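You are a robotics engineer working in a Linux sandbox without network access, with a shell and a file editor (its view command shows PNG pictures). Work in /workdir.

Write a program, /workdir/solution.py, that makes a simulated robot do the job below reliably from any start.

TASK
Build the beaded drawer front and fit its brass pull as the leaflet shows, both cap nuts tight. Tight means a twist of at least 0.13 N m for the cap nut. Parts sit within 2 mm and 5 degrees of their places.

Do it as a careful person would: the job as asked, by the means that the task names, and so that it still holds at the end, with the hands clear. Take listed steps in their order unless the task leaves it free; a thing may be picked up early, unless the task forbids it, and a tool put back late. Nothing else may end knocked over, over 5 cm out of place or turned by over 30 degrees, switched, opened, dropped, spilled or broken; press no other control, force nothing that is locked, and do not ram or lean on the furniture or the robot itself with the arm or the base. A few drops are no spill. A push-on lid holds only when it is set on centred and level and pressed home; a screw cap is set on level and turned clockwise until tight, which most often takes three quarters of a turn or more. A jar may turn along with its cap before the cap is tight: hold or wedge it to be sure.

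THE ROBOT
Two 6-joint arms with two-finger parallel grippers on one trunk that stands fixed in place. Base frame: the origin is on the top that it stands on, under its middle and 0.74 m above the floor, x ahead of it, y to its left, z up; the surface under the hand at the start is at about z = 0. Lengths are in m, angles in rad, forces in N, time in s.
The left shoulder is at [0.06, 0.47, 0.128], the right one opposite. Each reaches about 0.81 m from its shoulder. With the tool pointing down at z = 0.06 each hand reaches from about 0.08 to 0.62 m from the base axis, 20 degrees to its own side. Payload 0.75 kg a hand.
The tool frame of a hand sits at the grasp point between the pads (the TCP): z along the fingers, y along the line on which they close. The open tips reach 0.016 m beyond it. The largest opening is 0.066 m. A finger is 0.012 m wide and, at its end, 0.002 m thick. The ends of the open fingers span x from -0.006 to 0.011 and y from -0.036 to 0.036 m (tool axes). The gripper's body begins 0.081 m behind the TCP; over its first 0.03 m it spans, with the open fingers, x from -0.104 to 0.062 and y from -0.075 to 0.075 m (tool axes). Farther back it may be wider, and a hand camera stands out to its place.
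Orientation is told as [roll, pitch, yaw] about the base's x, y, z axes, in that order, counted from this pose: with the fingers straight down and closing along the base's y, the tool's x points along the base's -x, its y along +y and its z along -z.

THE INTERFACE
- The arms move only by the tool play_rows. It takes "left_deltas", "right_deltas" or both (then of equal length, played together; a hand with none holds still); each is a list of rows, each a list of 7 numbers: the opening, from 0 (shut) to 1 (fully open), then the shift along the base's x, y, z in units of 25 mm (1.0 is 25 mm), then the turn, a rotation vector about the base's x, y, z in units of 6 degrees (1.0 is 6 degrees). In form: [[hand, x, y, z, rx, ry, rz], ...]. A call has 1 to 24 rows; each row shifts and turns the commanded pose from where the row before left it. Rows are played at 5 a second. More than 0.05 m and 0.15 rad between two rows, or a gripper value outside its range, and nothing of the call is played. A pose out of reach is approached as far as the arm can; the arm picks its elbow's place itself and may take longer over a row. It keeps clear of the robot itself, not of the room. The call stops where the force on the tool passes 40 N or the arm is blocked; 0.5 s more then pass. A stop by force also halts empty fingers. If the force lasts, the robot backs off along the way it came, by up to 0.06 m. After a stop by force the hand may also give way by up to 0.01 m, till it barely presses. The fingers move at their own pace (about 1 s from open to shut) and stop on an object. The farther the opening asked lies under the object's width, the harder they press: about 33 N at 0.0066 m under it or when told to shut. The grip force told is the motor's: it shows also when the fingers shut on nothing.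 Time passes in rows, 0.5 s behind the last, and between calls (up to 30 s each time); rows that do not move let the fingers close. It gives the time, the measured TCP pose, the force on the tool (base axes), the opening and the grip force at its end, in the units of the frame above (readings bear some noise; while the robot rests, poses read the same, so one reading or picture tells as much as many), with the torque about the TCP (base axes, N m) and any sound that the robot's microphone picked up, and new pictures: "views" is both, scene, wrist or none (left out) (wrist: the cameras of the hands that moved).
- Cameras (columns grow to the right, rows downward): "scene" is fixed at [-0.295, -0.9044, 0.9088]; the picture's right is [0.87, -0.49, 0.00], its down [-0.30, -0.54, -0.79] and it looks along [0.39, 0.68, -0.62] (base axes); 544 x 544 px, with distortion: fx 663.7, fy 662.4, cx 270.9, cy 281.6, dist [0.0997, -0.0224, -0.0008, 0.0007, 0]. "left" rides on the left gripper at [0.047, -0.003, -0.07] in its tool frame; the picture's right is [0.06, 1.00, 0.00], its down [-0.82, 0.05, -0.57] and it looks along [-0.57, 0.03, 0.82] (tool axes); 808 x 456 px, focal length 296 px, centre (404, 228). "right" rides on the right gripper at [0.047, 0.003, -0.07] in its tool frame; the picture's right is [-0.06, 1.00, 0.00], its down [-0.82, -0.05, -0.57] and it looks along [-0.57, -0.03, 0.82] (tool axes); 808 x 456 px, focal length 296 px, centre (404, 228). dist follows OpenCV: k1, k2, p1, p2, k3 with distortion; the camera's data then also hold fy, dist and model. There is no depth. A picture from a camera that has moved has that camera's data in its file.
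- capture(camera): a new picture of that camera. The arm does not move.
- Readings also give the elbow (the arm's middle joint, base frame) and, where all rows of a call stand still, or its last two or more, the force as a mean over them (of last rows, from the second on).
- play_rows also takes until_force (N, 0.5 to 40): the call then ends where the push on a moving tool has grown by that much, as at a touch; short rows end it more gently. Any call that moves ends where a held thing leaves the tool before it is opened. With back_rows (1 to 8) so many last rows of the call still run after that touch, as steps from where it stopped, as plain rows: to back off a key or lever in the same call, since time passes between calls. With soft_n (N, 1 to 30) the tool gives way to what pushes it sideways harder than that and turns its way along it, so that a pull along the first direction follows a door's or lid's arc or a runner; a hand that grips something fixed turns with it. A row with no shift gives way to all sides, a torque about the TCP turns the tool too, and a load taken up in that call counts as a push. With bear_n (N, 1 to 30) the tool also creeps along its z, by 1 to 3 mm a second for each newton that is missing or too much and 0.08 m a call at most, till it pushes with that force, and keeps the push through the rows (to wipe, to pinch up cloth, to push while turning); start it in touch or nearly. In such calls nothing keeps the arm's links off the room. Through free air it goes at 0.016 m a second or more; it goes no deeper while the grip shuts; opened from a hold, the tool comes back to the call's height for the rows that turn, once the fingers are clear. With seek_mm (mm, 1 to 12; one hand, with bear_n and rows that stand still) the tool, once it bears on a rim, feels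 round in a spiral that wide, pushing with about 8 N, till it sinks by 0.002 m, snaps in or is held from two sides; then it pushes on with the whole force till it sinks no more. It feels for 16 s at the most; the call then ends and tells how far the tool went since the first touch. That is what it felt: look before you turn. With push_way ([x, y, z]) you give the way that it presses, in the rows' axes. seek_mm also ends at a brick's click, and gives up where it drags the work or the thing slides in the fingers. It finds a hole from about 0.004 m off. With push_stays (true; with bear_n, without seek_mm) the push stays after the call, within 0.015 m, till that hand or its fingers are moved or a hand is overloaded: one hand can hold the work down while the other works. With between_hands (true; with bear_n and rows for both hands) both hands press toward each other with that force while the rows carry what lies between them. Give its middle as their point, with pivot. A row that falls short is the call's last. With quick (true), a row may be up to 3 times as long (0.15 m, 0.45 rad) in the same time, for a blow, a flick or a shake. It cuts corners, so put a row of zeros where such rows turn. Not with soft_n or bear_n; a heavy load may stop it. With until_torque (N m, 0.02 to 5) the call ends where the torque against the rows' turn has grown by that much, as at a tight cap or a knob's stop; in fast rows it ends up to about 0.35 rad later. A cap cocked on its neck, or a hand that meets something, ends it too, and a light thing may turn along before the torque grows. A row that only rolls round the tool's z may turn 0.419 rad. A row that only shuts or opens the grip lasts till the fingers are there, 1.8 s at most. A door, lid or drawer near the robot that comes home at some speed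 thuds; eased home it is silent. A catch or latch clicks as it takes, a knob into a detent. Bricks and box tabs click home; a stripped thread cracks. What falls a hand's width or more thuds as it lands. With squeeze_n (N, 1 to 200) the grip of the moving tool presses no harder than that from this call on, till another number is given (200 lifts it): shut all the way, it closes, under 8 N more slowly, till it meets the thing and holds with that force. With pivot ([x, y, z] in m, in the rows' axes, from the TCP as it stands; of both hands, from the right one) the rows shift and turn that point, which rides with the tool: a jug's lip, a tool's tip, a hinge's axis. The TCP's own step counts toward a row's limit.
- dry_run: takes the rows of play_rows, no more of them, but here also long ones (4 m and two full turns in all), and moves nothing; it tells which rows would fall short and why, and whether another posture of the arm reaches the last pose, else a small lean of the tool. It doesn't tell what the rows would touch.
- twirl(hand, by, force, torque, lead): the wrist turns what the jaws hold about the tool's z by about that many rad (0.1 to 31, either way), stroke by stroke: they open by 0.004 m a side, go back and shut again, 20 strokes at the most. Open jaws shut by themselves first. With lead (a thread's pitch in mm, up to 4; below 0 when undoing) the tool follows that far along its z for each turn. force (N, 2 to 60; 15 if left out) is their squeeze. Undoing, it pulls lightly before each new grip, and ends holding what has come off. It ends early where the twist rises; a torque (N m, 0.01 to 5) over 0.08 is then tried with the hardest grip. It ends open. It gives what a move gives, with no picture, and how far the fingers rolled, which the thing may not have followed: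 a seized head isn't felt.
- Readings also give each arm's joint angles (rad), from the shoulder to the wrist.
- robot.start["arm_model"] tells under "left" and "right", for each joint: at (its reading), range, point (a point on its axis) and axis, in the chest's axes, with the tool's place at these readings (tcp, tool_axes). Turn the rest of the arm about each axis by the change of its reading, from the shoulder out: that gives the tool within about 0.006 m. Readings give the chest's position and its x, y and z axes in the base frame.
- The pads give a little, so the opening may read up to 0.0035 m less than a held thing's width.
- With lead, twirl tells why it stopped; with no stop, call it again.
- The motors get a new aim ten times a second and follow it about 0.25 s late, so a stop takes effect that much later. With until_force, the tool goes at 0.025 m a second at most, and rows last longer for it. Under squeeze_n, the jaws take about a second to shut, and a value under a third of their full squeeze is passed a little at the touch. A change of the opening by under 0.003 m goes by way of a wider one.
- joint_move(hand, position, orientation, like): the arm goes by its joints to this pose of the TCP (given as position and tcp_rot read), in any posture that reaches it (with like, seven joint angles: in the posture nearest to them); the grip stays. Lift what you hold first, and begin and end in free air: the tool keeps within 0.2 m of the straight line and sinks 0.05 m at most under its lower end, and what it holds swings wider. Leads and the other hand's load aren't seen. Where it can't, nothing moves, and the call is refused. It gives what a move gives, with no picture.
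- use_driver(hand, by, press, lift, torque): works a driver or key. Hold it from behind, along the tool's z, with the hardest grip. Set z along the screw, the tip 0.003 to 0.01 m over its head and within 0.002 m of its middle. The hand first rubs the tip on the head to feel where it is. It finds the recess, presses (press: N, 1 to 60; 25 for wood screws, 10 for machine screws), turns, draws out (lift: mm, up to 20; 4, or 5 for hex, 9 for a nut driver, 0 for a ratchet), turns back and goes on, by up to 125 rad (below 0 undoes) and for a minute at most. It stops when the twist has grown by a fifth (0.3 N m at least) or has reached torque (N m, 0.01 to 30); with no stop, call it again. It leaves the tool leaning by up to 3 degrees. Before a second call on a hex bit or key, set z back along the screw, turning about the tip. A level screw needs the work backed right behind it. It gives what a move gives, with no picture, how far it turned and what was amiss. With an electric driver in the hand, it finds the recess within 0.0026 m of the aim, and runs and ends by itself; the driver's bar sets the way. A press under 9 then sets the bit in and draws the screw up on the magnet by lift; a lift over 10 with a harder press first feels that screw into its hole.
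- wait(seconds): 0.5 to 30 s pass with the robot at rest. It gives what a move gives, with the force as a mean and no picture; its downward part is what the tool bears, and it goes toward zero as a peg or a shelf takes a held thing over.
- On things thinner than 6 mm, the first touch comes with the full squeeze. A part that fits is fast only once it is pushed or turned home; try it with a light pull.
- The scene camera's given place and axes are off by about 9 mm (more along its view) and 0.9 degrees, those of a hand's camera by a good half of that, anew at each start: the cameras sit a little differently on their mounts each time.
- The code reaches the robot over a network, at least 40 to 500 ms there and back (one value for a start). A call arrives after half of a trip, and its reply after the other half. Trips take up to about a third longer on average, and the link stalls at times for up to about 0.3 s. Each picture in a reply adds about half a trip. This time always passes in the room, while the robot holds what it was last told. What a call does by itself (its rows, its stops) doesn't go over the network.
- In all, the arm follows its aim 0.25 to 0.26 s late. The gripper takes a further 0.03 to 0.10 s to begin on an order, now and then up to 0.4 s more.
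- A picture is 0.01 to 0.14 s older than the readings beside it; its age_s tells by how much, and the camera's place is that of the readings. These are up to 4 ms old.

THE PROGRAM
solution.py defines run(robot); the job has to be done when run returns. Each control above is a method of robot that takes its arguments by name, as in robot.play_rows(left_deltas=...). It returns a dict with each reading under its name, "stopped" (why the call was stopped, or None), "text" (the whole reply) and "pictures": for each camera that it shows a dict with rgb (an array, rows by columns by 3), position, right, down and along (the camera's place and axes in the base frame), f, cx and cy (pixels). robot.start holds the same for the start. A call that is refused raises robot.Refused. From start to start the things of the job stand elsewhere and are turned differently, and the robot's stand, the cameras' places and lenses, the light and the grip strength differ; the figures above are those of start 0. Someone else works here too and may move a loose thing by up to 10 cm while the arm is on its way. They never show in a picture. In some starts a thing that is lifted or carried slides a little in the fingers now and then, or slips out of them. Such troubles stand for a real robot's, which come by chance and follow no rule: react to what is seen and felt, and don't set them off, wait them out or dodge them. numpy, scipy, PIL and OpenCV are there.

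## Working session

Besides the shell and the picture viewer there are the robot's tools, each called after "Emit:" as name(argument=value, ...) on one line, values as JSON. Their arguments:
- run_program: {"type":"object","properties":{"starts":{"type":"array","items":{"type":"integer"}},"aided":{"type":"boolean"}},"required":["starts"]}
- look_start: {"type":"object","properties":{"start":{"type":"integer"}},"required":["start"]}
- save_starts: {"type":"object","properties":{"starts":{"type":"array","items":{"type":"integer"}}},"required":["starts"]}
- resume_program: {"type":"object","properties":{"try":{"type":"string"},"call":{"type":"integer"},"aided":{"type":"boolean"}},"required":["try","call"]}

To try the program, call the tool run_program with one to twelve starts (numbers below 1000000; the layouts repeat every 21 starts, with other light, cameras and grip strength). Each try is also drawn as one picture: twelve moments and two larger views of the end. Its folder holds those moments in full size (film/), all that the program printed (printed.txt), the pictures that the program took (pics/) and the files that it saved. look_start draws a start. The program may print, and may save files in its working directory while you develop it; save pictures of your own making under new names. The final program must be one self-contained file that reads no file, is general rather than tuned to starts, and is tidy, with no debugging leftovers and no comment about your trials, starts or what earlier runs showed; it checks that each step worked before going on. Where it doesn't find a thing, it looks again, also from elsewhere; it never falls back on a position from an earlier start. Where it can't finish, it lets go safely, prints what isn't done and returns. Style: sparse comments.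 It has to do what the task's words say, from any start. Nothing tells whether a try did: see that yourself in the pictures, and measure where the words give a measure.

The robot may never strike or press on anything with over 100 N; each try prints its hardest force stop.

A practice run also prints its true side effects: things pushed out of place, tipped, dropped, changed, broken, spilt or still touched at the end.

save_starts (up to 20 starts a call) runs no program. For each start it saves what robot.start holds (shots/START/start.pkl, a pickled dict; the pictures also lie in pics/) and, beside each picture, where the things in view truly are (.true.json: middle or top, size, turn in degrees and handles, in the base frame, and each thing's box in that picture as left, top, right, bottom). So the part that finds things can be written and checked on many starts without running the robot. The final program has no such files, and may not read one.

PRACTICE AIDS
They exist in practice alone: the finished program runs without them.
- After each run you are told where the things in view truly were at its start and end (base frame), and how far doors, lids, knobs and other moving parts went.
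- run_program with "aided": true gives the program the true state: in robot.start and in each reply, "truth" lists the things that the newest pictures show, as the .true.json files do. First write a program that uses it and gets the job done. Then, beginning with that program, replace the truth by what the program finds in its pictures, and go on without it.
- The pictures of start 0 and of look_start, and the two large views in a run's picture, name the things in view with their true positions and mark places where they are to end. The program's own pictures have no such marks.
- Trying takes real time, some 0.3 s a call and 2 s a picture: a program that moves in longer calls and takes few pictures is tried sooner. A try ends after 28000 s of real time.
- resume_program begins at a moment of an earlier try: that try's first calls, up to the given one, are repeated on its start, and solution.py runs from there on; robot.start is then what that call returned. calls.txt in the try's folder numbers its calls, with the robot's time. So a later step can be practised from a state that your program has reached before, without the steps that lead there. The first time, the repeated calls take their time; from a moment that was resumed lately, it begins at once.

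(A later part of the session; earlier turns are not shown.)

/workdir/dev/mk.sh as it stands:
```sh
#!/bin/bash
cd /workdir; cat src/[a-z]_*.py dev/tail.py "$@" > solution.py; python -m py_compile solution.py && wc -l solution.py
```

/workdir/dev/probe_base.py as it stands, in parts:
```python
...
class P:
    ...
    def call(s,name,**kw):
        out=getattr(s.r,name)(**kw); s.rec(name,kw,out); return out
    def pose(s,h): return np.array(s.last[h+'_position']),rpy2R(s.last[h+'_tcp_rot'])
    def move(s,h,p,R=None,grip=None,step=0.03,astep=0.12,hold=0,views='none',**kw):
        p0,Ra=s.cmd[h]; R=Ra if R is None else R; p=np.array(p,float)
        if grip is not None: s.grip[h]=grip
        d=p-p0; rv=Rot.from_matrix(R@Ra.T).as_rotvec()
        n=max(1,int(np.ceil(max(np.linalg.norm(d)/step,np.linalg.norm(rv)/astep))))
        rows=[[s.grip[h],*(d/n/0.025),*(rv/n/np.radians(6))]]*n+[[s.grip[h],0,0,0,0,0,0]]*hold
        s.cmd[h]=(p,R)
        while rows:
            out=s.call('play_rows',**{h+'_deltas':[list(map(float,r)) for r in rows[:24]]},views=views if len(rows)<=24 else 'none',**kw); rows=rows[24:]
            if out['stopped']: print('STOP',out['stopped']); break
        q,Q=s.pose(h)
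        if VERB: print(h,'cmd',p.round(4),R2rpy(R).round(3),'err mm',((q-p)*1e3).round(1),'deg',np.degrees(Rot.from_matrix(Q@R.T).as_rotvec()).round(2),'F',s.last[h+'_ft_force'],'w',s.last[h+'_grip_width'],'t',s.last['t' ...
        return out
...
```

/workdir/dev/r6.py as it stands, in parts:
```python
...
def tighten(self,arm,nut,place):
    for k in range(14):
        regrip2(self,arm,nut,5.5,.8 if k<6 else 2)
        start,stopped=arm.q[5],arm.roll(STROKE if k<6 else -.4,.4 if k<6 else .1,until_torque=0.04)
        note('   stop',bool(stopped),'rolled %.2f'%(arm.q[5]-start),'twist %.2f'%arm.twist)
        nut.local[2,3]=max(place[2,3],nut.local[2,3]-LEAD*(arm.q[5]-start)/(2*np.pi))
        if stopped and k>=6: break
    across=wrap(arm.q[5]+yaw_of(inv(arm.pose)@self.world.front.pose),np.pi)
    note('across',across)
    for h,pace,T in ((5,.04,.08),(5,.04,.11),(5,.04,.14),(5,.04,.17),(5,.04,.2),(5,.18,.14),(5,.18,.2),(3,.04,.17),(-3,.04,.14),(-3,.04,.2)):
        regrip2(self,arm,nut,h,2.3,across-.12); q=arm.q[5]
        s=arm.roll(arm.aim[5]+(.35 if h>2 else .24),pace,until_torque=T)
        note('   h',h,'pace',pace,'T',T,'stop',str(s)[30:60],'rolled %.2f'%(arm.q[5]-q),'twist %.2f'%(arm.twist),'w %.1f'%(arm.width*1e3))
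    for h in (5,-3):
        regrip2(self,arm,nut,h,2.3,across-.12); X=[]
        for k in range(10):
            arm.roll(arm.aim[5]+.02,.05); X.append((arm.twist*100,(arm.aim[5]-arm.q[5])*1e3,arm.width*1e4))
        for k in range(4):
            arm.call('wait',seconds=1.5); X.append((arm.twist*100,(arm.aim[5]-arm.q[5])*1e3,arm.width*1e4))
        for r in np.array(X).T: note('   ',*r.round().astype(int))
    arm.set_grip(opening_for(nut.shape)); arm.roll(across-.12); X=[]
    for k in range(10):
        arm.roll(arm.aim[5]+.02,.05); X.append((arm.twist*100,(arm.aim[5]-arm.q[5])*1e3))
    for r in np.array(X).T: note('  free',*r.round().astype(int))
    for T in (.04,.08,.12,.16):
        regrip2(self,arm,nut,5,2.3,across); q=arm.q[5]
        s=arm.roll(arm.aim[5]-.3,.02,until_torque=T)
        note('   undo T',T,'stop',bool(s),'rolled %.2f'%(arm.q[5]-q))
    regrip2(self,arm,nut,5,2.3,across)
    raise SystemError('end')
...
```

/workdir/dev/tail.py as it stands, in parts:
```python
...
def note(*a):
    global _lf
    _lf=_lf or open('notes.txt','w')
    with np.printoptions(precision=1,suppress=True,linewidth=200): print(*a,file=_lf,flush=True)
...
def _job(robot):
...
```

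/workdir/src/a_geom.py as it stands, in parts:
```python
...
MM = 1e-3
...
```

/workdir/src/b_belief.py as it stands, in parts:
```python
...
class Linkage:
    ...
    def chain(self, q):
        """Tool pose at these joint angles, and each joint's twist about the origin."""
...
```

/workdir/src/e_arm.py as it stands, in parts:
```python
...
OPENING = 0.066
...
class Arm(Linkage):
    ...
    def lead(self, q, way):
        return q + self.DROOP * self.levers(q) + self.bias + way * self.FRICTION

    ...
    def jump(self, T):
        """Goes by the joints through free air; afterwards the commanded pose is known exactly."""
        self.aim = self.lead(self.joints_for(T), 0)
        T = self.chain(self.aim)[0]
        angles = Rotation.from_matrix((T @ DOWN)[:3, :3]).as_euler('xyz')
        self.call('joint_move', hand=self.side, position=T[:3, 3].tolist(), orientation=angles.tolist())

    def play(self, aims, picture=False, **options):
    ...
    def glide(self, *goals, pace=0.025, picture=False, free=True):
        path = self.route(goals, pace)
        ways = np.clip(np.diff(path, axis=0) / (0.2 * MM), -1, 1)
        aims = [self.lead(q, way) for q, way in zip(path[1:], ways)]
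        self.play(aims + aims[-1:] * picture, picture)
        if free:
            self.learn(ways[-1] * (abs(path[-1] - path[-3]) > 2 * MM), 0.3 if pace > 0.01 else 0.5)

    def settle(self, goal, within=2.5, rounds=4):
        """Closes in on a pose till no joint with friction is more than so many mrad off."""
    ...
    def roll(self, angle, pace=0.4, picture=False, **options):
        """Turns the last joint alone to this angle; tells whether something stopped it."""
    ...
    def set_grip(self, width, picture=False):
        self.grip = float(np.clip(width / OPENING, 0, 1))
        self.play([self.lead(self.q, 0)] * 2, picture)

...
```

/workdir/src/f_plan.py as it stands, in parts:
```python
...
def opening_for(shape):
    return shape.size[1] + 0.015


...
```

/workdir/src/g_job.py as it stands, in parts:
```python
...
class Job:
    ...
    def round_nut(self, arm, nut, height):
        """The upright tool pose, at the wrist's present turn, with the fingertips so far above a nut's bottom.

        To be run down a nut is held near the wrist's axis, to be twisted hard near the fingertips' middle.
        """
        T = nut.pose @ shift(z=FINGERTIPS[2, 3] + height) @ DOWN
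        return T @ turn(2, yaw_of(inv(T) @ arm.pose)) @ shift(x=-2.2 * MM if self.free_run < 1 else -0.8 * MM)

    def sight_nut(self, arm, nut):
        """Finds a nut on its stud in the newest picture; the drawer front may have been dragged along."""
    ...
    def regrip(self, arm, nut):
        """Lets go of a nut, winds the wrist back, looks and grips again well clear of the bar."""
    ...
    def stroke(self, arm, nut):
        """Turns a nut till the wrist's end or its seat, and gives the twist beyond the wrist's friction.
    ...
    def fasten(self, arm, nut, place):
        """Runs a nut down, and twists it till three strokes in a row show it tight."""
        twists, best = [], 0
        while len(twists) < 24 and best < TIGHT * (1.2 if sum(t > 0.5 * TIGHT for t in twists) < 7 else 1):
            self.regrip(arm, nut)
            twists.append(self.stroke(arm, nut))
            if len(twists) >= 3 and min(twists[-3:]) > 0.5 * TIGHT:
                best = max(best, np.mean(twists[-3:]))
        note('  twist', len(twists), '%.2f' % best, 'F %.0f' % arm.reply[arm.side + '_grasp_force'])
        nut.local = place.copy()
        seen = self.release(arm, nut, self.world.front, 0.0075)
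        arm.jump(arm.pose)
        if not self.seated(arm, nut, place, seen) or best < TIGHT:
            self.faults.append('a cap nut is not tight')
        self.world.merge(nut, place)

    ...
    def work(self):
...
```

Emit:
run_program(starts=[111,108,121,125])

```text
start 111: the program ran to its end; ended at 1357 s after 625 calls; force stops 0; side effects: none; picture: runs/023_start111/film.png
truly, at the start (base frame, m): drawer front middle [0.337, -0.052, 0.031], turned -86.0 degrees; short frame piece middle [0.139, 0.237, 0.007], turned 77.0 degrees; long frame piece middle [0.395, 0.245, 0.013], turned -90.0 degrees; long bead middle [0.449, -0.365, 0.017], turned -89.0 degrees; short bead middle [0.367, -0.307, 0.017], turned -89.0 degrees; pull foot middle [0.168, -0.096, 0.01], turned 77.0 degrees; short frame piece middle [0.325, 0.245, 0.013], turned -90.0 degrees; long frame piece middle [0.465, 0.245, 0.013], turned -90.0 degrees; long bead middle [0.409, -0.366, 0.017], turned -89.0 degrees; short bead middle [0.37, -0.427, 0.017], turned -89.0 degrees; pull foot middle [0.175, 0.022, 0.01], turned -155.0 degrees; pull bar middle [0.311, -0.368, 0.017], turned -89.0 degrees; cap nut middle [0.243, -0.398, 0.013], turned -89.0 degrees; cap nut middle [0.245, -0.458, 0.013], turned -89.0 degrees; bead board middle [0.341, -0.368, 0.007], turned -89.0 degrees; blue pyjama top middle [0.324, -0.6, 0.029]
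truly, at the end (base frame, m): drawer front middle [0.331, -0.061, 0.031], turned -87.0 degrees; short frame piece middle [0.337, -0.191, 0.019], turned -177.0 degrees; long frame piece middle [0.401, -0.058, 0.019], turned 93.0 degrees; long bead middle [0.285, -0.063, 0.023], turned -87.0 degrees; short bead middle [0.335, -0.166, 0.023], turned -177.0 degrees; pull foot middle [0.332, -0.109, 0.036], turned 2.0 degrees; short frame piece middle [0.324, 0.069, 0.019], turned -177.0 degrees; long frame piece middle [0.261, -0.065, 0.019], turned -87.0 degrees; long bead middle [0.376, -0.06, 0.023], turned 93.0 degrees; short bead middle [0.325, 0.044, 0.023], turned 3.0 degrees; pull foot middle [0.329, -0.014, 0.036], turned -178.0 degrees; pull bar middle [0.331, -0.061, 0.05], turned -88.0 degrees; cap nut middle [0.333, -0.109, 0.061], turned -13.0 degrees; cap nut middle [0.328, -0.013, 0.061], turned -62.0 degrees; fingertip towel middle [0.28, 0.51, 0.023]; blue pyjama top middle [0.324, -0.6, 0.029]
Not done: a cap nut is not tight.

start 108: the program ran to its end; ended at 1322 s after 663 calls; force stops 0; side effects: none; picture: runs/023_start108/film.png
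truly, at the start (base frame, m): drawer front middle [0.358, 0.089, 0.031], turned -91.0 degrees; short frame piece middle [0.26, 0.41, 0.013], turned -90.0 degrees; long frame piece middle [0.4, 0.409, 0.013], turned -90.0 degrees; long bead middle [0.462, -0.216, 0.017], turned -91.0 degrees; short bead middle [0.383, -0.154, 0.017], turned -91.0 degrees; pull foot middle [0.166, -0.083, 0.01], turned -11.0 degrees; short frame piece middle [0.33, 0.41, 0.013], turned -90.0 degrees; long frame piece middle [0.47, 0.409, 0.013], turned -90.0 degrees; long bead middle [0.422, -0.215, 0.017], turned -91.0 degrees; short bead middle [0.381, -0.274, 0.017], turned -91.0 degrees; pull foot middle [0.22, 0.049, 0.01], turned 73.0 degrees; pull bar middle [0.324, -0.213, 0.017], turned -91.0 degrees; cap nut middle [0.256, -0.239, 0.013], turned -91.0 degrees; cap nut middle [0.254, -0.299, 0.013], turned -91.0 degrees; bead board middle [0.354, -0.214, 0.007], turned -91.0 degrees; blue pyjama top middle [0.324, -0.45, 0.029]
truly, at the end (base frame, m): drawer front middle [0.344, 0.109, 0.031], turned -91.0 degrees; short frame piece middle [0.347, 0.24, 0.019], turned -1.0 degrees; long frame piece middle [0.414, 0.108, 0.019], turned 89.0 degrees; long bead middle [0.389, 0.109, 0.023], turned -91.0 degrees; short bead middle [0.346, 0.214, 0.023], turned -1.0 degrees; pull foot middle [0.343, 0.062, 0.036], turned -1.0 degrees; short frame piece middle [0.341, -0.021, 0.019], turned 179.0 degrees; long frame piece middle [0.274, 0.111, 0.019], turned -91.0 degrees; long bead middle [0.299, 0.11, 0.023], turned 89.0 degrees; short bead middle [0.341, 0.005, 0.023], turned -1.0 degrees; pull foot middle [0.345, 0.158, 0.036], turned -91.0 degrees; pull bar middle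 [0.344, 0.11, 0.05], turned 88.0 degrees; cap nut middle [0.345, 0.157, 0.061], turned -89.0 degrees; cap nut middle [0.343, 0.061, 0.061], turned -83.0 degrees; blue pyjama top middle [0.324, -0.45, 0.029]; frame board middle [0.365, 0.41, 0.005], turned -90.0 degrees
Not done: a cap nut is not tight.

start 121: the program ran to its end; ended at 1254 s after 549 calls; force stops 0; side effects: none; picture: runs/023_start121/film.png
truly, at the start (base frame, m): drawer front middle [0.334, 0.04, 0.031], turned -91.0 degrees; short frame piece middle [0.255, 0.345, 0.013], turned -90.0 degrees; long frame piece middle [0.395, 0.345, 0.013], turned -90.0 degrees; long bead middle [0.455, -0.261, 0.017], turned -92.0 degrees; short bead middle [0.377, -0.199, 0.017], turned -92.0 degrees; pull foot middle [0.184, 0.027, 0.01], turned 121.0 degrees; short frame piece middle [0.144, 0.235, 0.007], turned 64.0 degrees; long frame piece middle [0.465, 0.345, 0.013], turned -90.0 degrees; long bead middle [0.415, -0.26, 0.017], turned -92.0 degrees; short bead middle [0.373, -0.319, 0.017], turned -92.0 degrees; pull foot middle [0.207, -0.032, 0.01], turned -157.0 degrees; pull bar middle [0.317, -0.257, 0.017], turned -92.0 degrees; cap nut middle [0.242, -0.296, 0.013], turned 94.0 degrees; cap nut middle [0.247, -0.343, 0.013], turned -92.0 degrees; bead board middle [0.347, -0.258, 0.007], turned -92.0 degrees; blue pyjama top middle [0.324, -0.5, 0.029]
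truly, at the end (base frame, m): drawer front middle [0.327, 0.04, 0.031], turned -94.0 degrees; short frame piece middle [0.318, -0.09, 0.019], turned 176.0 degrees; long frame piece middle [0.397, 0.036, 0.019], turned 86.0 degrees; long bead middle [0.282, 0.043, 0.023], turned 86.0 degrees; short bead middle [0.321, -0.064, 0.023], turned -4.0 degrees; pull foot middle [0.33, 0.088, 0.036], turned -94.0 degrees; short frame piece middle [0.335, 0.17, 0.019], turned 176.0 degrees; long frame piece middle [0.256, 0.044, 0.019], turned -94.0 degrees; long bead middle [0.372, 0.038, 0.023], turned 86.0 degrees; short bead middle [0.333, 0.145, 0.023], turned 176.0 degrees; pull foot middle [0.324, -0.007, 0.036], turned -4.0 degrees; pull bar middle [0.326, 0.04, 0.05], turned 86.0 degrees; cap nut middle [0.324, -0.008, 0.061], turned 133.0 degrees; cap nut middle [0.33, 0.088, 0.061], turned -109.0 degrees; blue pyjama top middle [0.324, -0.5, 0.029]; fingertip towel middle [0.28, 0.61, 0.023]
Done.

start 125: the program ran to its end; ended at 955 s after 451 calls; force stops 0; side effects: none; picture: runs/023_start125/film.png
truly, at the start (base frame, m): drawer front middle [0.335, -0.025, 0.031], turned -13.0 degrees; short frame piece middle [0.255, 0.245, 0.013], turned -90.0 degrees; long frame piece middle [0.395, 0.245, 0.013], turned -90.0 degrees; long bead middle [0.468, -0.355, 0.017], turned -90.0 degrees; short bead middle [0.388, -0.295, 0.017], turned -90.0 degrees; pull foot middle [0.622, -0.333, 0.01], turned 152.0 degrees; short frame piece middle [0.146, 0.26, 0.007], turned 85.0 degrees; long frame piece middle [0.465, 0.245, 0.013], turned -90.0 degrees; long bead middle [0.428, -0.355, 0.017], turned -90.0 degrees; short bead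 middle [0.388, -0.415, 0.017], turned -90.0 degrees; pull foot middle [0.181, -0.367, 0.01], turned 174.0 degrees; pull bar middle [0.33, -0.355, 0.017], turned -90.0 degrees; cap nut middle [0.262, -0.383, 0.013], turned -90.0 degrees; cap nut middle [0.262, -0.443, 0.013], turned -90.0 degrees; fingertip towel middle [0.454, 0.479, 0.019]; fingertip towel middle [0.28, 0.51, 0.023]
truly, at the end (base frame, m): drawer front middle [0.33, -0.033, 0.031], turned -15.0 degrees; short frame piece middle [0.204, 0.001, 0.019], turned -105.0 degrees; long frame piece middle [0.312, -0.101, 0.019], turned 165.0 degrees; long bead middle [0.319, -0.077, 0.023], turned -15.0 degrees; short bead middle [0.432, -0.061, 0.023], turned 75.0 degrees; pull foot middle [0.284, -0.02, 0.036], turned 75.0 degrees; short frame piece middle [0.456, -0.067, 0.019], turned 75.0 degrees; long frame piece middle [0.348, 0.035, 0.019], turned -15.0 degrees; long bead middle [0.343, 0.011, 0.023], turned -15.0 degrees; short bead middle [0.229, -0.005, 0.023], turned -105.0 degrees; pull foot middle [0.376, -0.045, 0.036], turned -16.0 degrees; pull bar middle [0.331, -0.033, 0.05], turned -15.0 degrees; cap nut middle [0.284, -0.02, 0.061], turned -29.0 degrees; cap nut middle [0.376, -0.045, 0.061], turned -26.0 degrees; fingertip towel middle [0.28, 0.51, 0.023]; blue pyjama top middle [0.324, -0.6, 0.029]
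Done.
```

```bash
cd /workdir; python dev/sm.py 023; grep -h "askew\|level" runs/023*/notes.txt | tr -s ' ' | tr '\n' ';'; echo; grep -h "stroke left" runs/023_start111/notes.txt | cut -c15- | tr '\n' ';'
```

```text
S108  27:SFL 48:SFL 71:LFL 94:LFL 117:LBR[128 grip missed LB]{e0 0.89} 150:LBR{round False 17.5}a+ 186:LBR[212 LB does not sit right] 221:LBLa+ 255:SBR 281:SBR> 295:SBL 319:ftL 341:ftL 359:barR 378:nutR> 399:nutL(24 0.13 F 21) 559:nutR> 575:nutL(10 0.16 F 21) | 575 t 1160 cpu 81
S111  27:SFL[30 SF is not where it was]{e0 0.83} 52:SFL 74:SFR 98:LFL+ 132:LFL 155:LBRa+ 190:LBRa+ 223:SBR 246:SBR[270 SB does not sit right] 279:SBL 303:ftR 326:ftR 351:barR 373:nutR+(10 0.16 F 21) 458:nutR(24 0.12 F 21) | 458 t 1080 cpu 75
S121  27:SFL 47:SFL 68:LFL 87:LFL+ 118:LBRa+a+a+ 170:LBR 193:SBR 216:SBR> 234:SBL 259:ftL 285:ftR 308:barR 333:nutR+(9 0.23 F 33) 426:nutR> 447:nutL++(9 0.16 F 33) | 447 t 1036 cpu 71
S125  27:SFL 42:SFL> 60:SFR 82:LFL+ 115:LFL 134:LBR 152:LBR 172:SBR 196:SBR 218:ftR 243:ftR 268:barR 285:nutR(10 0.16 F 30) 361:nutR(9 0.16 F 30) | 361 t 799 cpu 65
 askew [ 2.8 45. 19.8] 61; level [ 0.8 45.5 14.8] -25; level [ 1. -45.6 19.2] 12; askew [ -6.1 -46.1 15.9] -83; level [ -2.1 -45.9 12.1] 9; askew [ 5. 44.1 19. ] 52; level [ 2. 45.1 15.2] -21; askew [ 6.2 -46.6 17.4] -84; level [ -1. -45.2 14.5] -5; askew [ 0. 44.4 20.2] 55; askew [ 2.9 44.5 19.4] 60; askew [ 6.9 44.3 19.7] 63; level [ 0.8 44.6 16. ] -3; level [ -0.4 -45.7 15.3] -16; level [-0.7 45.2 14.4] 6; level [ 0.2 -45.2 16.2] 4;
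26.3 twist -0.02 w 19.8 free 0.14;21.0 twist 0.00 w 20.2 free 0.14;15.6 twist -0.01 w 20.4 free 0.14;10.2 twist 0.01 w 19.9 free 0.14;4.8 twist -0.04 w 19.7 free 0.14;-0.6 twist -0.01 w 19.5 free 0.13;-1.6 twist 0.09 w 19.8 free 0.13;-1.9 twist 0.19 w 19.7 free 0.13;-2.3 twist 0.09 w 19.6 free 0.13;-2.6 twist 0.19 w 19.5 free 0.13;26.5 twist -0.03 w 19.9 free 0.15;21.1 twist -0.05 w 20.0 free 0.13;15.7 twist 0.02 w 20.2 free 0.14;10.3 twist 0.00 w 20.1 free 0.14;4.9 twist 0.01 w 20.0 free 0.15;-0.5 twist -0.02 w 19.9 free 0.15;-1.5 twist 0.09 w 19.7 free 0.15;-1.8 twist 0.08 w 19.8 free 0.15;-2.2 twist 0.07 w 19.9 free 0.15;-2.9 twist 0.12 w 20.0 free 0.15;-3.5 twist 0.10 w 20.3 free 0.15;-3.9 twist 0.11 w 19.8 free 0.15;-4.6 twist 0.13 w 20.0 free 0.15;-5.2 twist 0.13 w 20.0 free 0.15;-5.6 twist 0.08 w 20.0 free 0.15;-5.9 twist 0.07 w 20.1 free 0.15;-6.3 twist 0.08 w 20.0 free 0.15;-6.9 twist 0.13 w 20.0 free 0.15;-7.3 twist 0.08 w 20.1 free 0.15;-7.6 twist 0.08 w 20.1 free 0.15;-8.0 twist 0.08 w 20.0 free 0.15;-8.6 twist 0.09 w 20.1 free 0.15;-9.3 twist 0.11 w 19.8 free 0.15;-10.0 twist 0.10 w 20.4 free 0.16;
```

```bash
cd /workdir; cat > dev/r7.py <<'EOF'
# practice harness: peak twist against squeeze
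def fasten(self,arm,nut,place):
    tw=[]
    while not tw or tw[-1]<.065: self.regrip(arm,nut); tw.append(self.stroke(arm,nut))
    def grip(F,at=-1.0):
        arm.set_grip(opening_for(nut.shape)); arm.roll(at,picture=True)
        if not self.sight_nut(arm,nut)[1]: raise SystemError('lost')
        arm.settle(self.round_nut(arm,nut,.0055),2.5,3); arm.grip=0; arm.play([arm.lead(arm.q,0)]*3,squeeze_n=F)
        T=arm.reply.get('truth') or []
        if abs(arm.width-.02)>.003: raise SystemError('missed')
    for F in (11,21,200):
        lo,hi=0.0,(.12,.24,.4)[(11,21,200).index(F)]
        for k in range(5):
            T=max(.02,(lo+hi)/2); grip(F); q=arm.q[5]; t0=arm.twist; Fr=arm.reply[arm.side+'_grasp_force']
            s=arm.roll(arm.aim[5]+.36,.06,until_torque=T)
            note('EXP F %.0f T %.3f'%(Fr,T),'stop' if s else '-','rolled %.2f'%(arm.q[5]-q),'twist %.2f -> %.2f'%(t0,arm.twist),'w %.1f'%(arm.width*1e3))
            lo,hi=(T,hi) if s else (lo,T)
    for at in (-2.7,-1,1):
        X=[]
        for k in range(3):
            grip(21,at); arm.roll(arm.aim[5]+.34,.18); X.append(arm.twist)
        arm.set_grip(opening_for(nut.shape)); Y=[]
        for k in range(4):
            arm.roll(at); arm.roll(at+.34,.18); Y.append(arm.twist)
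        note('EXP at',at,np.array(X)*100,'free',np.array(Y)*100)
    # pressing on the top
    for P,gap in ((15,15),(28,15),(28,17)):
        for T in (.12,.2):
            arm.grip=opening_for(nut.shape)/OPENING; arm.play([arm.lead(arm.q,0)]*2,squeeze_n=200)
            arm.glide(self.round_nut(arm,nut,.018),pace=.004); arm.roll(-1,picture=True)
            if not self.sight_nut(arm,nut)[1]: raise SystemError('lost')
            arm.settle(self.round_nut(arm,nut,.017),2,4); arm.set_grip(gap*MM)
            z=arm.pose[2,3]; rows=[[arm.grip,0,0,0,0,0,0]]*8; axis=arm.chain(arm.q)[0][:3,2]
            arm.call('play_rows',views='none',bear_n=P,push_stays=True,**{arm.side+'_deltas':rows}); f=arm.reply[arm.side+'_ft_force']; z1=arm.pose[2,3]; q=arm.q[5]; w=arm.width
            rows=[[arm.grip,0,0,0,*(axis*.06/np.radians(6)).tolist()]]*6
            r=arm.call('play_rows',views='none',bear_n=P,push_stays=True,until_torque=T,**{arm.side+'_deltas':rows})
            note('EXP top P',P,'gap',gap,'T',T,'stop' if r['stopped'] else '-','sank %.1f %.1f'%((z-z1)*1e3,(z-arm.pose[2,3])*1e3),np.array(f),'rolled %.2f twist %.2f w %.1f %.1f'%(arm.q[5]-q,arm.twist,w*1e3,arm.width*1e3))
            arm.grip=opening_for(nut.shape)/OPENING
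            arm.call('play_rows',views='none',**{arm.side+'_deltas':[[arm.grip,0,0,.3,0,0,0]]*4}); arm.jump(arm.pose)
    raise SystemError('end')
Job.fasten=fasten
def run(robot):
    try:
        job=_job(robot); job.work()
    except Exception as e:
        note(_tb.format_exc()[-300:])
EOF
dev/mk.sh dev/r7.py
```

```text
2098 solution.py
```

Emit:
resume_program(try="023_start121", call=333)

```text
start 121: the program ran to its end; ended at 1298 s after 301 calls; force stops 0; side effects: pull nut is still touched; picture: runs/024_start121/film.png
truly, at the start (base frame, m): drawer front middle [0.334, 0.04, 0.031], turned -91.0 degrees; short frame piece middle [0.255, 0.345, 0.013], turned -90.0 degrees; long frame piece middle [0.395, 0.345, 0.013], turned -90.0 degrees; long bead middle [0.455, -0.261, 0.017], turned -92.0 degrees; short bead middle [0.377, -0.199, 0.017], turned -92.0 degrees; pull foot middle [0.184, 0.027, 0.01], turned 121.0 degrees; short frame piece middle [0.144, 0.235, 0.007], turned 64.0 degrees; long frame piece middle [0.465, 0.345, 0.013], turned -90.0 degrees; long bead middle [0.415, -0.26, 0.017], turned -92.0 degrees; short bead middle [0.373, -0.319, 0.017], turned -92.0 degrees; pull foot middle [0.207, -0.032, 0.01], turned -157.0 degrees; pull bar middle [0.317, -0.257, 0.017], turned -92.0 degrees; cap nut middle [0.242, -0.296, 0.013], turned 94.0 degrees; cap nut middle [0.247, -0.343, 0.013], turned -92.0 degrees; bead board middle [0.347, -0.258, 0.007], turned -92.0 degrees; blue pyjama top middle [0.324, -0.5, 0.029]
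truly, at the end (base frame, m): drawer front middle [0.32, 0.04, 0.031], turned -96.0 degrees; short frame piece middle [0.306, -0.089, 0.019], turned 174.0 degrees; long frame piece middle [0.39, 0.032, 0.019], turned 84.0 degrees; long bead middle [0.276, 0.045, 0.023], turned 84.0 degrees; short bead middle [0.309, -0.064, 0.023], turned -7.0 degrees; pull foot middle [0.326, 0.087, 0.036], turned -96.0 degrees; short frame piece middle [0.335, 0.169, 0.019], turned 174.0 degrees; long frame piece middle [0.25, 0.048, 0.019], turned -96.0 degrees; long bead middle [0.365, 0.036, 0.023], turned 84.0 degrees; short bead middle [0.332, 0.144, 0.023], turned 174.0 degrees; pull foot middle [0.315, -0.007, 0.036], turned -7.0 degrees; pull bar middle [0.32, 0.04, 0.05], turned 83.0 degrees; cap nut middle [0.315, -0.008, 0.061], turned 123.0 degrees; cap nut middle [0.247, -0.343, 0.013], turned -92.0 degrees; bead board middle [0.347, -0.258, 0.007], turned -92.0 degrees; fingertip towel middle [0.28, 0.61, 0.023]
```

```bash
cd /workdir; grep "EXP\|stroke\|Error\|TROUBLE" runs/024_start121/notes.txt | sed 's/  */ /g; s/\[ /[/g' | cut -c1-200; grep STOP runs/024_start121/notes.txt | grep -v "torque grew" | cut -c1-120
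```

```text
 stroke left 26.0 twist -0.05 w 19.7 free 0.08
 stroke left 20.6 twist 0.04 w 19.4 free 0.11
 stroke left 15.2 twist 0.04 w 19.6 free 0.11
 stroke left 9.8 twist 0.03 w 19.8 free 0.12
 stroke left 4.4 twist -0.01 w 19.8 free 0.11
 stroke left -0.3 twist 0.07 w 19.9 free 0.11
EXP F 8 T 0.060 - rolled 0.35 twist 0.03 -> 0.14 w 20.3
EXP F 4 T 0.030 - rolled 0.35 twist 0.05 -> 0.15 w 20.0
EXP F 1 T 0.020 - rolled 0.35 twist 0.03 -> 0.12 w 20.3
EXP F 9 T 0.020 - rolled 0.35 twist 0.00 -> 0.15 w 20.3
EXP F 0 T 0.020 stop rolled 0.16 twist 0.01 -> -0.17 w 20.2
EXP F 19 T 0.120 - rolled 0.34 twist 0.01 -> 0.19 w 19.8
EXP F 19 T 0.060 stop rolled 0.13 twist 0.00 -> -0.19 w 20.6
EXP F 19 T 0.090 - rolled 0.34 twist 0.04 -> 0.15 w 20.2
EXP F 19 T 0.075 stop rolled 0.08 twist 0.01 -> -0.27 w 20.5
EXP F 19 T 0.082 - rolled 0.35 twist 0.06 -> 0.16 w 19.8
EXP F 33 T 0.200 stop rolled 0.15 twist -0.03 -> -0.27 w 20.0
EXP F 33 T 0.300 - rolled 0.34 twist -0.02 -> 0.30 w 20.1
EXP F 33 T 0.250 - rolled 0.35 twist 0.05 -> 0.33 w 19.8
EXP F 33 T 0.225 stop rolled 0.11 twist -0.17 -> -0.19 w 19.7
EXP F 33 T 0.237 stop rolled 0.13 twist -0.15 -> -0.26 w 19.9
EXP at -2.7 [17. 25. 3.] free [9. 7. 5. 8.]
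EXP at -1 [22. 21. 16.] free [11. 7. 8. 12.]
EXP at 1 [26. 24. 24.] free [4. 11. 2. 10.]
EXP top P 15 gap 15 T 0.12 - sank 3.0 3.0 [0.9 -0.8 17.5] rolled 0.36 twist 0.23 w 16.2 16.0
EXP top P 15 gap 15 T 0.2 - sank 4.4 4.5 [0.8 0.1 19.2] rolled 0.36 twist 0.17 w 15.4 14.6
EXP top P 28 gap 15 T 0.12 stop sank 1.4 1.0 [-0.5 -3.7 30. ] rolled 0.17 twist -0.11 w 16.5 15.3
EXP top P 28 gap 15 T 0.2 - sank 2.3 2.3 [-0.8 -3.5 31.6] rolled 0.36 twist 0.35 w 16.8 15.8
EXP top P 28 gap 17 T 0.12 stop sank 0.7 -0.1 [-1. -4. 30.7] rolled 0.15 twist -0.10 w 18.5 16.9
EXP top P 28 gap 17 T 0.2 - sank 3.4 3.4 [-1.4 -3.2 31.1] rolled 0.35 twist 0.36 w 18.5 17.8
 raise SystemError('end')
SystemError: end
```

```bash
cd /workdir; f(){ awk -v a=$2 '/^[0-9]+ /{if($1>=a)p=1} p' runs/$1/notes.txt | sed 's/  */ /g; s/\[ /[/g' | cut -c1-130 | head -$3; }; f 023_start108 117 5; echo; f 023_start108 186 16; echo; f 023_start111 246 14; echo; f 023_start121 118 26; grep -h "^  look" runs/02[03]*/notes.txt | awk '{gsub(/[\[\]]/,""); if ($4*$4+$6*$6>6 || $8*$8>1600) print}' | tr -s ' ' | tr '\n' ';'; grep -h "^  look" runs/02[03]*/notes.txt | wc -l
```

```text
117 t 304 cpu 45 -----
117 pick long bead right cost 0.9 [422. -199.4 8.6] tilt -20 x 0 
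128 TROUBLE the grip missed the long bead
137 t 339 cpu 46 -----
 examine long bead 0 0.89 [422.8 -214.9 6.9] lean 0

186 t 460 cpu 53 -----
186 pick long bead right cost 1.9 [465.6 -197.1 -1. ] tilt -30 x 0 
 grasp [-0.2 0. 0.1 0.7 -1. 0.3]
196 put True [405.2 90. 12.1] w 8.1
 look 0.98 0.95 [-0.4 0. 0.7 0. -17.2 0.3]
 hover [-0.5 0.1 0.7 0.6 2. -4.2] sd [3.5 0.3 3.1 13.3 16.9 1.7]
 first [0.6 0. -2.1 -1.7 -5.1 -4. ]
 push [-0.5 1.2 0.8 4.2 5. -5.8] 3
 level [1. -45.6 19.2] 12
 placed True [4.2 0.6 8.3 11.6 -21.1 -1.8] 0.8 10.6
 placed True [5.1 0.4 6.9 3.1 -58.3 2. ] 0.6 13.3
 placed True [6.4 0.5 8.8 -7.1 -84. -0.9] 0.7 18.0
212 TROUBLE the long bead does not sit right
221 t 518 cpu 55 -----
221 pick long bead left cost 0.2 [406.2 82.7 20.9] tilt 0 x 0 
 grasp [0.3 -0. -0.6 0.2 -1.1 0.1]

246 t 650 cpu 62 -----
246 pick short bead right cost 0.9 [372.2 -428.7 3.8] tilt -20 x 0 
 grasp [-0.2 0. -0.6 1. -0.9 0.2]
254 put True [334.5 52.2 12.3] w 8.1
 look 0.96 0.94 [-0.4 0.1 0.1 3.8 -8.1 -2.9]
 hover [-0.3 -1.5 1.1 -8. -0.6 0.3] sd [0.2 0.3 0.3 12.9 11.6 1.9]
 first [-0.3 -1.2 -0.8 -1.4 -0.6 2.1]
 push [0.4 1. 1.4 13.8 -3.5 6.1] 2
 placed True [-1.8 0.4 4.1 7.5 8.9 -5.3] 0.6 4.5
 placed True [-1.4 0.7 3.1 -8.3 -13.1 -5.6] 1.1 3.6
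 placed True [-0.8 -0.6 2.9 23.5 -23. -15. ] 1.7 3.9
270 TROUBLE the short bead does not sit right
279 t 713 cpu 64 -----
279 pick short bead left cost 0.1 [335.4 52.8 15.1] tilt 0 x 0 

118 t 327 cpu 45 -----
118 pick long bead right cost 0.3 [452.8 -260.6 5.1] tilt 10 x 0 
 grasp [-0. 0. 1. 1.6 -2.4 -0.3]
126 put True [285.1 39.8 12. ] w 8.0
 look 1.00 1.00 [1.4 -0.1 3.1 7.5 0.2 -3.3]
 hover [0.1 -0.5 -1.5 1.3 -0.2 -1.9] sd [3.7 0.2 1.3 10. 11.3 2.2]
 first [1.1 0.2 -0.4 3.4 -4.1 -1.2]
 push [0.1 -0.1 3.4 1.2 4.8 0.3] 2
 push [1.1 -0.4 1.3 -3.3 -5.5 0.2] 2
 askew [0. 44.4 20.2] 55
 hover [0.2 -0.5 -1. -2.2 0.9 1.2] sd [1.4 0.2 0.6 7.7 6.6 1.9]
 first [-0.3 -0.3 -2.7 0.6 7.9 0.5]
 push [0.5 -0.2 1.5 -2.1 -1.3 0.2] 3
 askew [2.9 44.5 19.4] 60
 hover [0.6 0.2 -1.1 -0.4 -3. -1.4] sd [1.3 0.2 0.6 7.2 6.5 2.2]
 first [0.5 -0.5 -4.9 2.1 10.1 -0.6]
 push [1.7 -0.7 1.9 -4.3 -6.2 -0.5] 3
 push [1.8 -0.8 1.9 -4.3 -6.2 -0.5] 3
 push [1.6 -0.8 1.9 0.1 5.1 0.8] 2
 askew [6.9 44.3 19.7] 63
 hover [-2.3 0.8 -1.1 3.3 10.8 -0.4] sd [1. 0.2 0.5 7.1 5.4 1.8]
 first [1.2 -0.4 -1.6 -0.3 -0.3 0.4]
 push [-0.7 -0.2 3. 3.3 11.8 0.1] 2
 push [0.1 -0.6 -0.7 -2.4 1.5 -0.5] 2
 level [0.8 44.6 16. ] -3
 placed True [-2. -0.4 3.1 -6.1 10.9 3.3] 0.8 4.3
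 look 0.87 0.89 0.3 0.2 -5.6 6.5 -44.9 -1.4; look 0.93 0.94 -2.4 0.2 3. -3.9 -116.9 -0.1; look 0.98 0.99 2.2 -0.1 5.2 -6.2 9.2 -2. ; look 0.93 0.94 -1.9 -0. -3.5 -1.1 -50.7 -0.4; look 0.95 0.89 -2.2 -0.2 3.4 5. -3.6 -0.1; look 1.00 0.94 0.7 -0.2 -1.7 0.8 -67.9 -7.8; look 0.98 0.82 -0.1 -0. 0.8 -0.1 57.8 -1.3; look 0.91 0.87 -2.5 0.2 -0.7 -1.7 2.2 -0.1; look 0.93 0.96 -2. -0. -3.9 -0.9 -40.4 1.7; look 0.88 0.96 -1.5 0. 2.5 1.7 -27.8 -4. ; look 0.96 0.85 1. -0.1 -0.7 -3.7 -46.9 0.1; look 0.84 0.90 2.5 -0.2 -0.2 -0.8 11.7 -5.2; look 0.96 0.94 -0.8 -0.2 -3.1 -5.1 -35.6 -0.7; look 0.91 0.86 3.1 0. -2.7 -2.4 -28.6 0.2; look 0.92 0.90 0.4 0. -2.5 2.7 11.7 -0.9; look 1.00 1.00 1.4 -0.1 3.1 7.5 0.2 -3.3; look 0.99 0.96 7.1 -0. 1.6 1.5 4. 1.8; look 0.96 0.81 -0.3 -0. 1. -3. 67.5 0.8; look 0.86 0.81 -1.8 0.1 2.5 3.8 4.6 0.1; look 0.95 0.90 -0.2 0. 1.3 -3.1 57.5 -0.1;112
```

```bash
cd /workdir && ls && ls dev src && wc -l src/*.py && cat dev/mk.sh dev/tail.py dev/r1.py
```

```text
__pycache__
dev
pics
runs
shots
solution.py
src
src_v017
start0
tmp
dev:
an1.py
an2.py
an3.py
an4.py
an5.py
an6.py
an7.py
cal0.py
calls.py
kin.py
mk.sh
nt.sh
off.py
p7.py
p8.py
pic.py
probe_base.py
r1.py
r2.py
r3.py
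r4.py
r5.py
r6.py
r7.py
show.py
sm.py
tail.py
vis0.py

src:
a_geom.py
b_belief.py
c_view.py
d_world.py
e_arm.py
f_plan.py
g_job.py
  207 src/a_geom.py
  180 src/b_belief.py
  269 src/c_view.py
  389 src/d_world.py
  132 src/e_arm.py
  204 src/f_plan.py
  601 src/g_job.py
 1982 total
#!/bin/bash
cd /workdir; cat src/[a-z]_*.py dev/tail.py "$@" > solution.py; python -m py_compile solution.py && wc -l solution.py


import pickle as _pk, time as _tm, os as _os, copy as _copy, traceback as _tb
class Rec:
    def __init__(s,r,n=0):
        s._r=r; s.start=r.start; s.Refused=r.Refused; s._f=open('log.pk','wb'); s.n=n; s._put('start',{},r.start); s.n=n
    def _put(s,name,kw,out):
        o=dict(out); o['pictures']={h:{**{k:v for k,v in p.items() if k!='rgb'},'png':cv2.imencode('.png',p['rgb'],[cv2.IMWRITE_PNG_COMPRESSION,1])[1]} for h,p in out.get('pictures',{}).items()}
        _pk.dump(dict(name=name,kw=kw,out=o,n=s.n),s._f); s._f.flush(); s.t=out['t']
    def __getattr__(s,name):
        def f(**kw):
            out=getattr(s._r,name)(**kw); s.n+=1; s._put(name,kw,out); out['n']=s.n
            if out.get('stopped'): note(s.n,'   STOP',name,out['stopped'])
            return out
        return f
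_lf=None
def note(*a):
    global _lf
    _lf=_lf or open('notes.txt','w')
    with np.printoptions(precision=1,suppress=True,linewidth=200): print(*a,file=_lf,flush=True)
_ALL=lambda:{**SHAPES,**{'T%d'%k:v for k,v in enumerate(TOPPLED)}}
_KL=('Job','World','Belief','Thing','Arm','Shape','Solid','Place')
class _P(_pk.Pickler):
    def persistent_id(s,o):
        if isinstance(o,Rec): return 'robot'
        if isinstance(o,type) and o.__name__ in _KL: return o.__name__
        if isinstance(o,dict) and 'pictures' in o: return 'reply'
        if isinstance(o,View): return 'none'
        if isinstance(o,Shape): return next(('S:'+k for k,v in _ALL().items() if v is o),None)
def _load(f,robot):
    class U(_pk.Unpickler):
        def persistent_load(s,k): return robot if k=='robot' else robot.start if k=='reply' else None if k=='none' else _ALL()[k[2:]] if k[:2]=='S:' else globals()[k]
    return U(open(f,'rb')).load()
def checkpoint(job):
    r=job.arms[0].robot
    _os.makedirs('ck',exist_ok=True)
    with open('ck/%d_%.2f.pk'%(r.n,r.t),'wb') as f: _P(f).dump(job)
    note(r.n,'t %.0f cpu %.0f'%(r.t,_tm.process_time()),'-----')
_fl=None
_follow=World.follow
def _follow2(self,view,thing,*a,**k):
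    global _fl
    T,H=self.belief.relative(thing,view.arm.camera); S=H@self.belief.P@H.T+JITTER; scene=self.scene(view,thing)
    fit=_follow(self,view,thing,*a,**k)
    _fl=_fl or open('fits.pk','wb')
    raw=lambda sh:([(s.points.astype(np.float32),s.stuff) for s in sh.solids],sh.kind)
    nm=lambda sh:next((k for k,v in _ALL().items() if v is sh),None) or raw(sh)
    if fit.seen: _pk.dump(dict(n=view.reply.get('n',0),side=view.arm.side,kind=thing.kind,held=thing.parent is view.arm,shape=nm(thing.shape),T=T,S=S,scene=[(nm(s),U) for s,U in scene],step=fit.step,seen=fit.seen,support=fit.support,strength=fit.strength,good=fit.good,width=view.arm.width,mount=view.arm.camera.local,pose=view.pose),_fl); _fl.flush()
    return fit
World.follow=_follow2
def _job(robot):
    import glob
    if robot.start['t']>0:
        S=_os.getcwd().split('start')[-1].split('_')[0]
        c=[(abs(float(f.split('_')[-1][:-3])-robot.start['t']),-_os.path.getmtime(f),f) for f in glob.glob('/workdir/runs/*_start%s/ck/*.pk'%S)]
        f=min(c,key=lambda x:(round(x[0],1),x[1]))[2]
        rec=Rec(robot,int(f.split('/')[-1].split('_')[0])); note('resume',f,robot.start['t'])
        job=_load(f,rec)
        for t in job.world.things: t.shape=Shape(FRONT,t.shape.solids) if t.kind==FRONT else t.shape if hasattr(t.shape,'rings') else SHAPES[t.kind]
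        job.world.misses=getattr(job.world,'misses',[]); [setattr(t,'may_be_inverted',getattr(t,'may_be_inverted',False)) for t in job.world.things]; job.attempts=getattr(job,'attempts',0); job.world.bad_spots=getattr(job.world,'bad_spots',[]); job.last_seen={k:v for k,v in job.last_seen.items() if v.shape==(4,4)}
        return job
    job=Job(Rec(robot)); job.begin()
    for t in job.world.things: note(t.kind,t.pose[:3,3]*1e3,'%.2f'%getattr(t,'strength',0))
    return job
def truth(job,arm,*names):
    arm.play([arm.aim],True)
    T=arm.reply.get('truth') or []
    T=T['things'] if isinstance(T,dict) else T
    df=next(t for t in T if t['name']=='drawer front'); B=inv(flat(*df['centre'][:2],0,np.radians(df['yaw'])))
    note('  TRUE',*[(t['name'][:7],(apply(B,t['centre'])*1e3).round(1).tolist(),round(float(wrap(t['yaw']-df['yaw'],180)),1),t.get('tilt'),t.get('foot_top_z')) for t in T if t['name'] in names and norm(apply(B,t['centre'])[:2])<.14])
def run(robot):
    try:
        job=_job(robot); job.work(); job.finish()
    except Exception as e:
        note(_tb.format_exc()); print('FAIL',repr(e)[:100])
```

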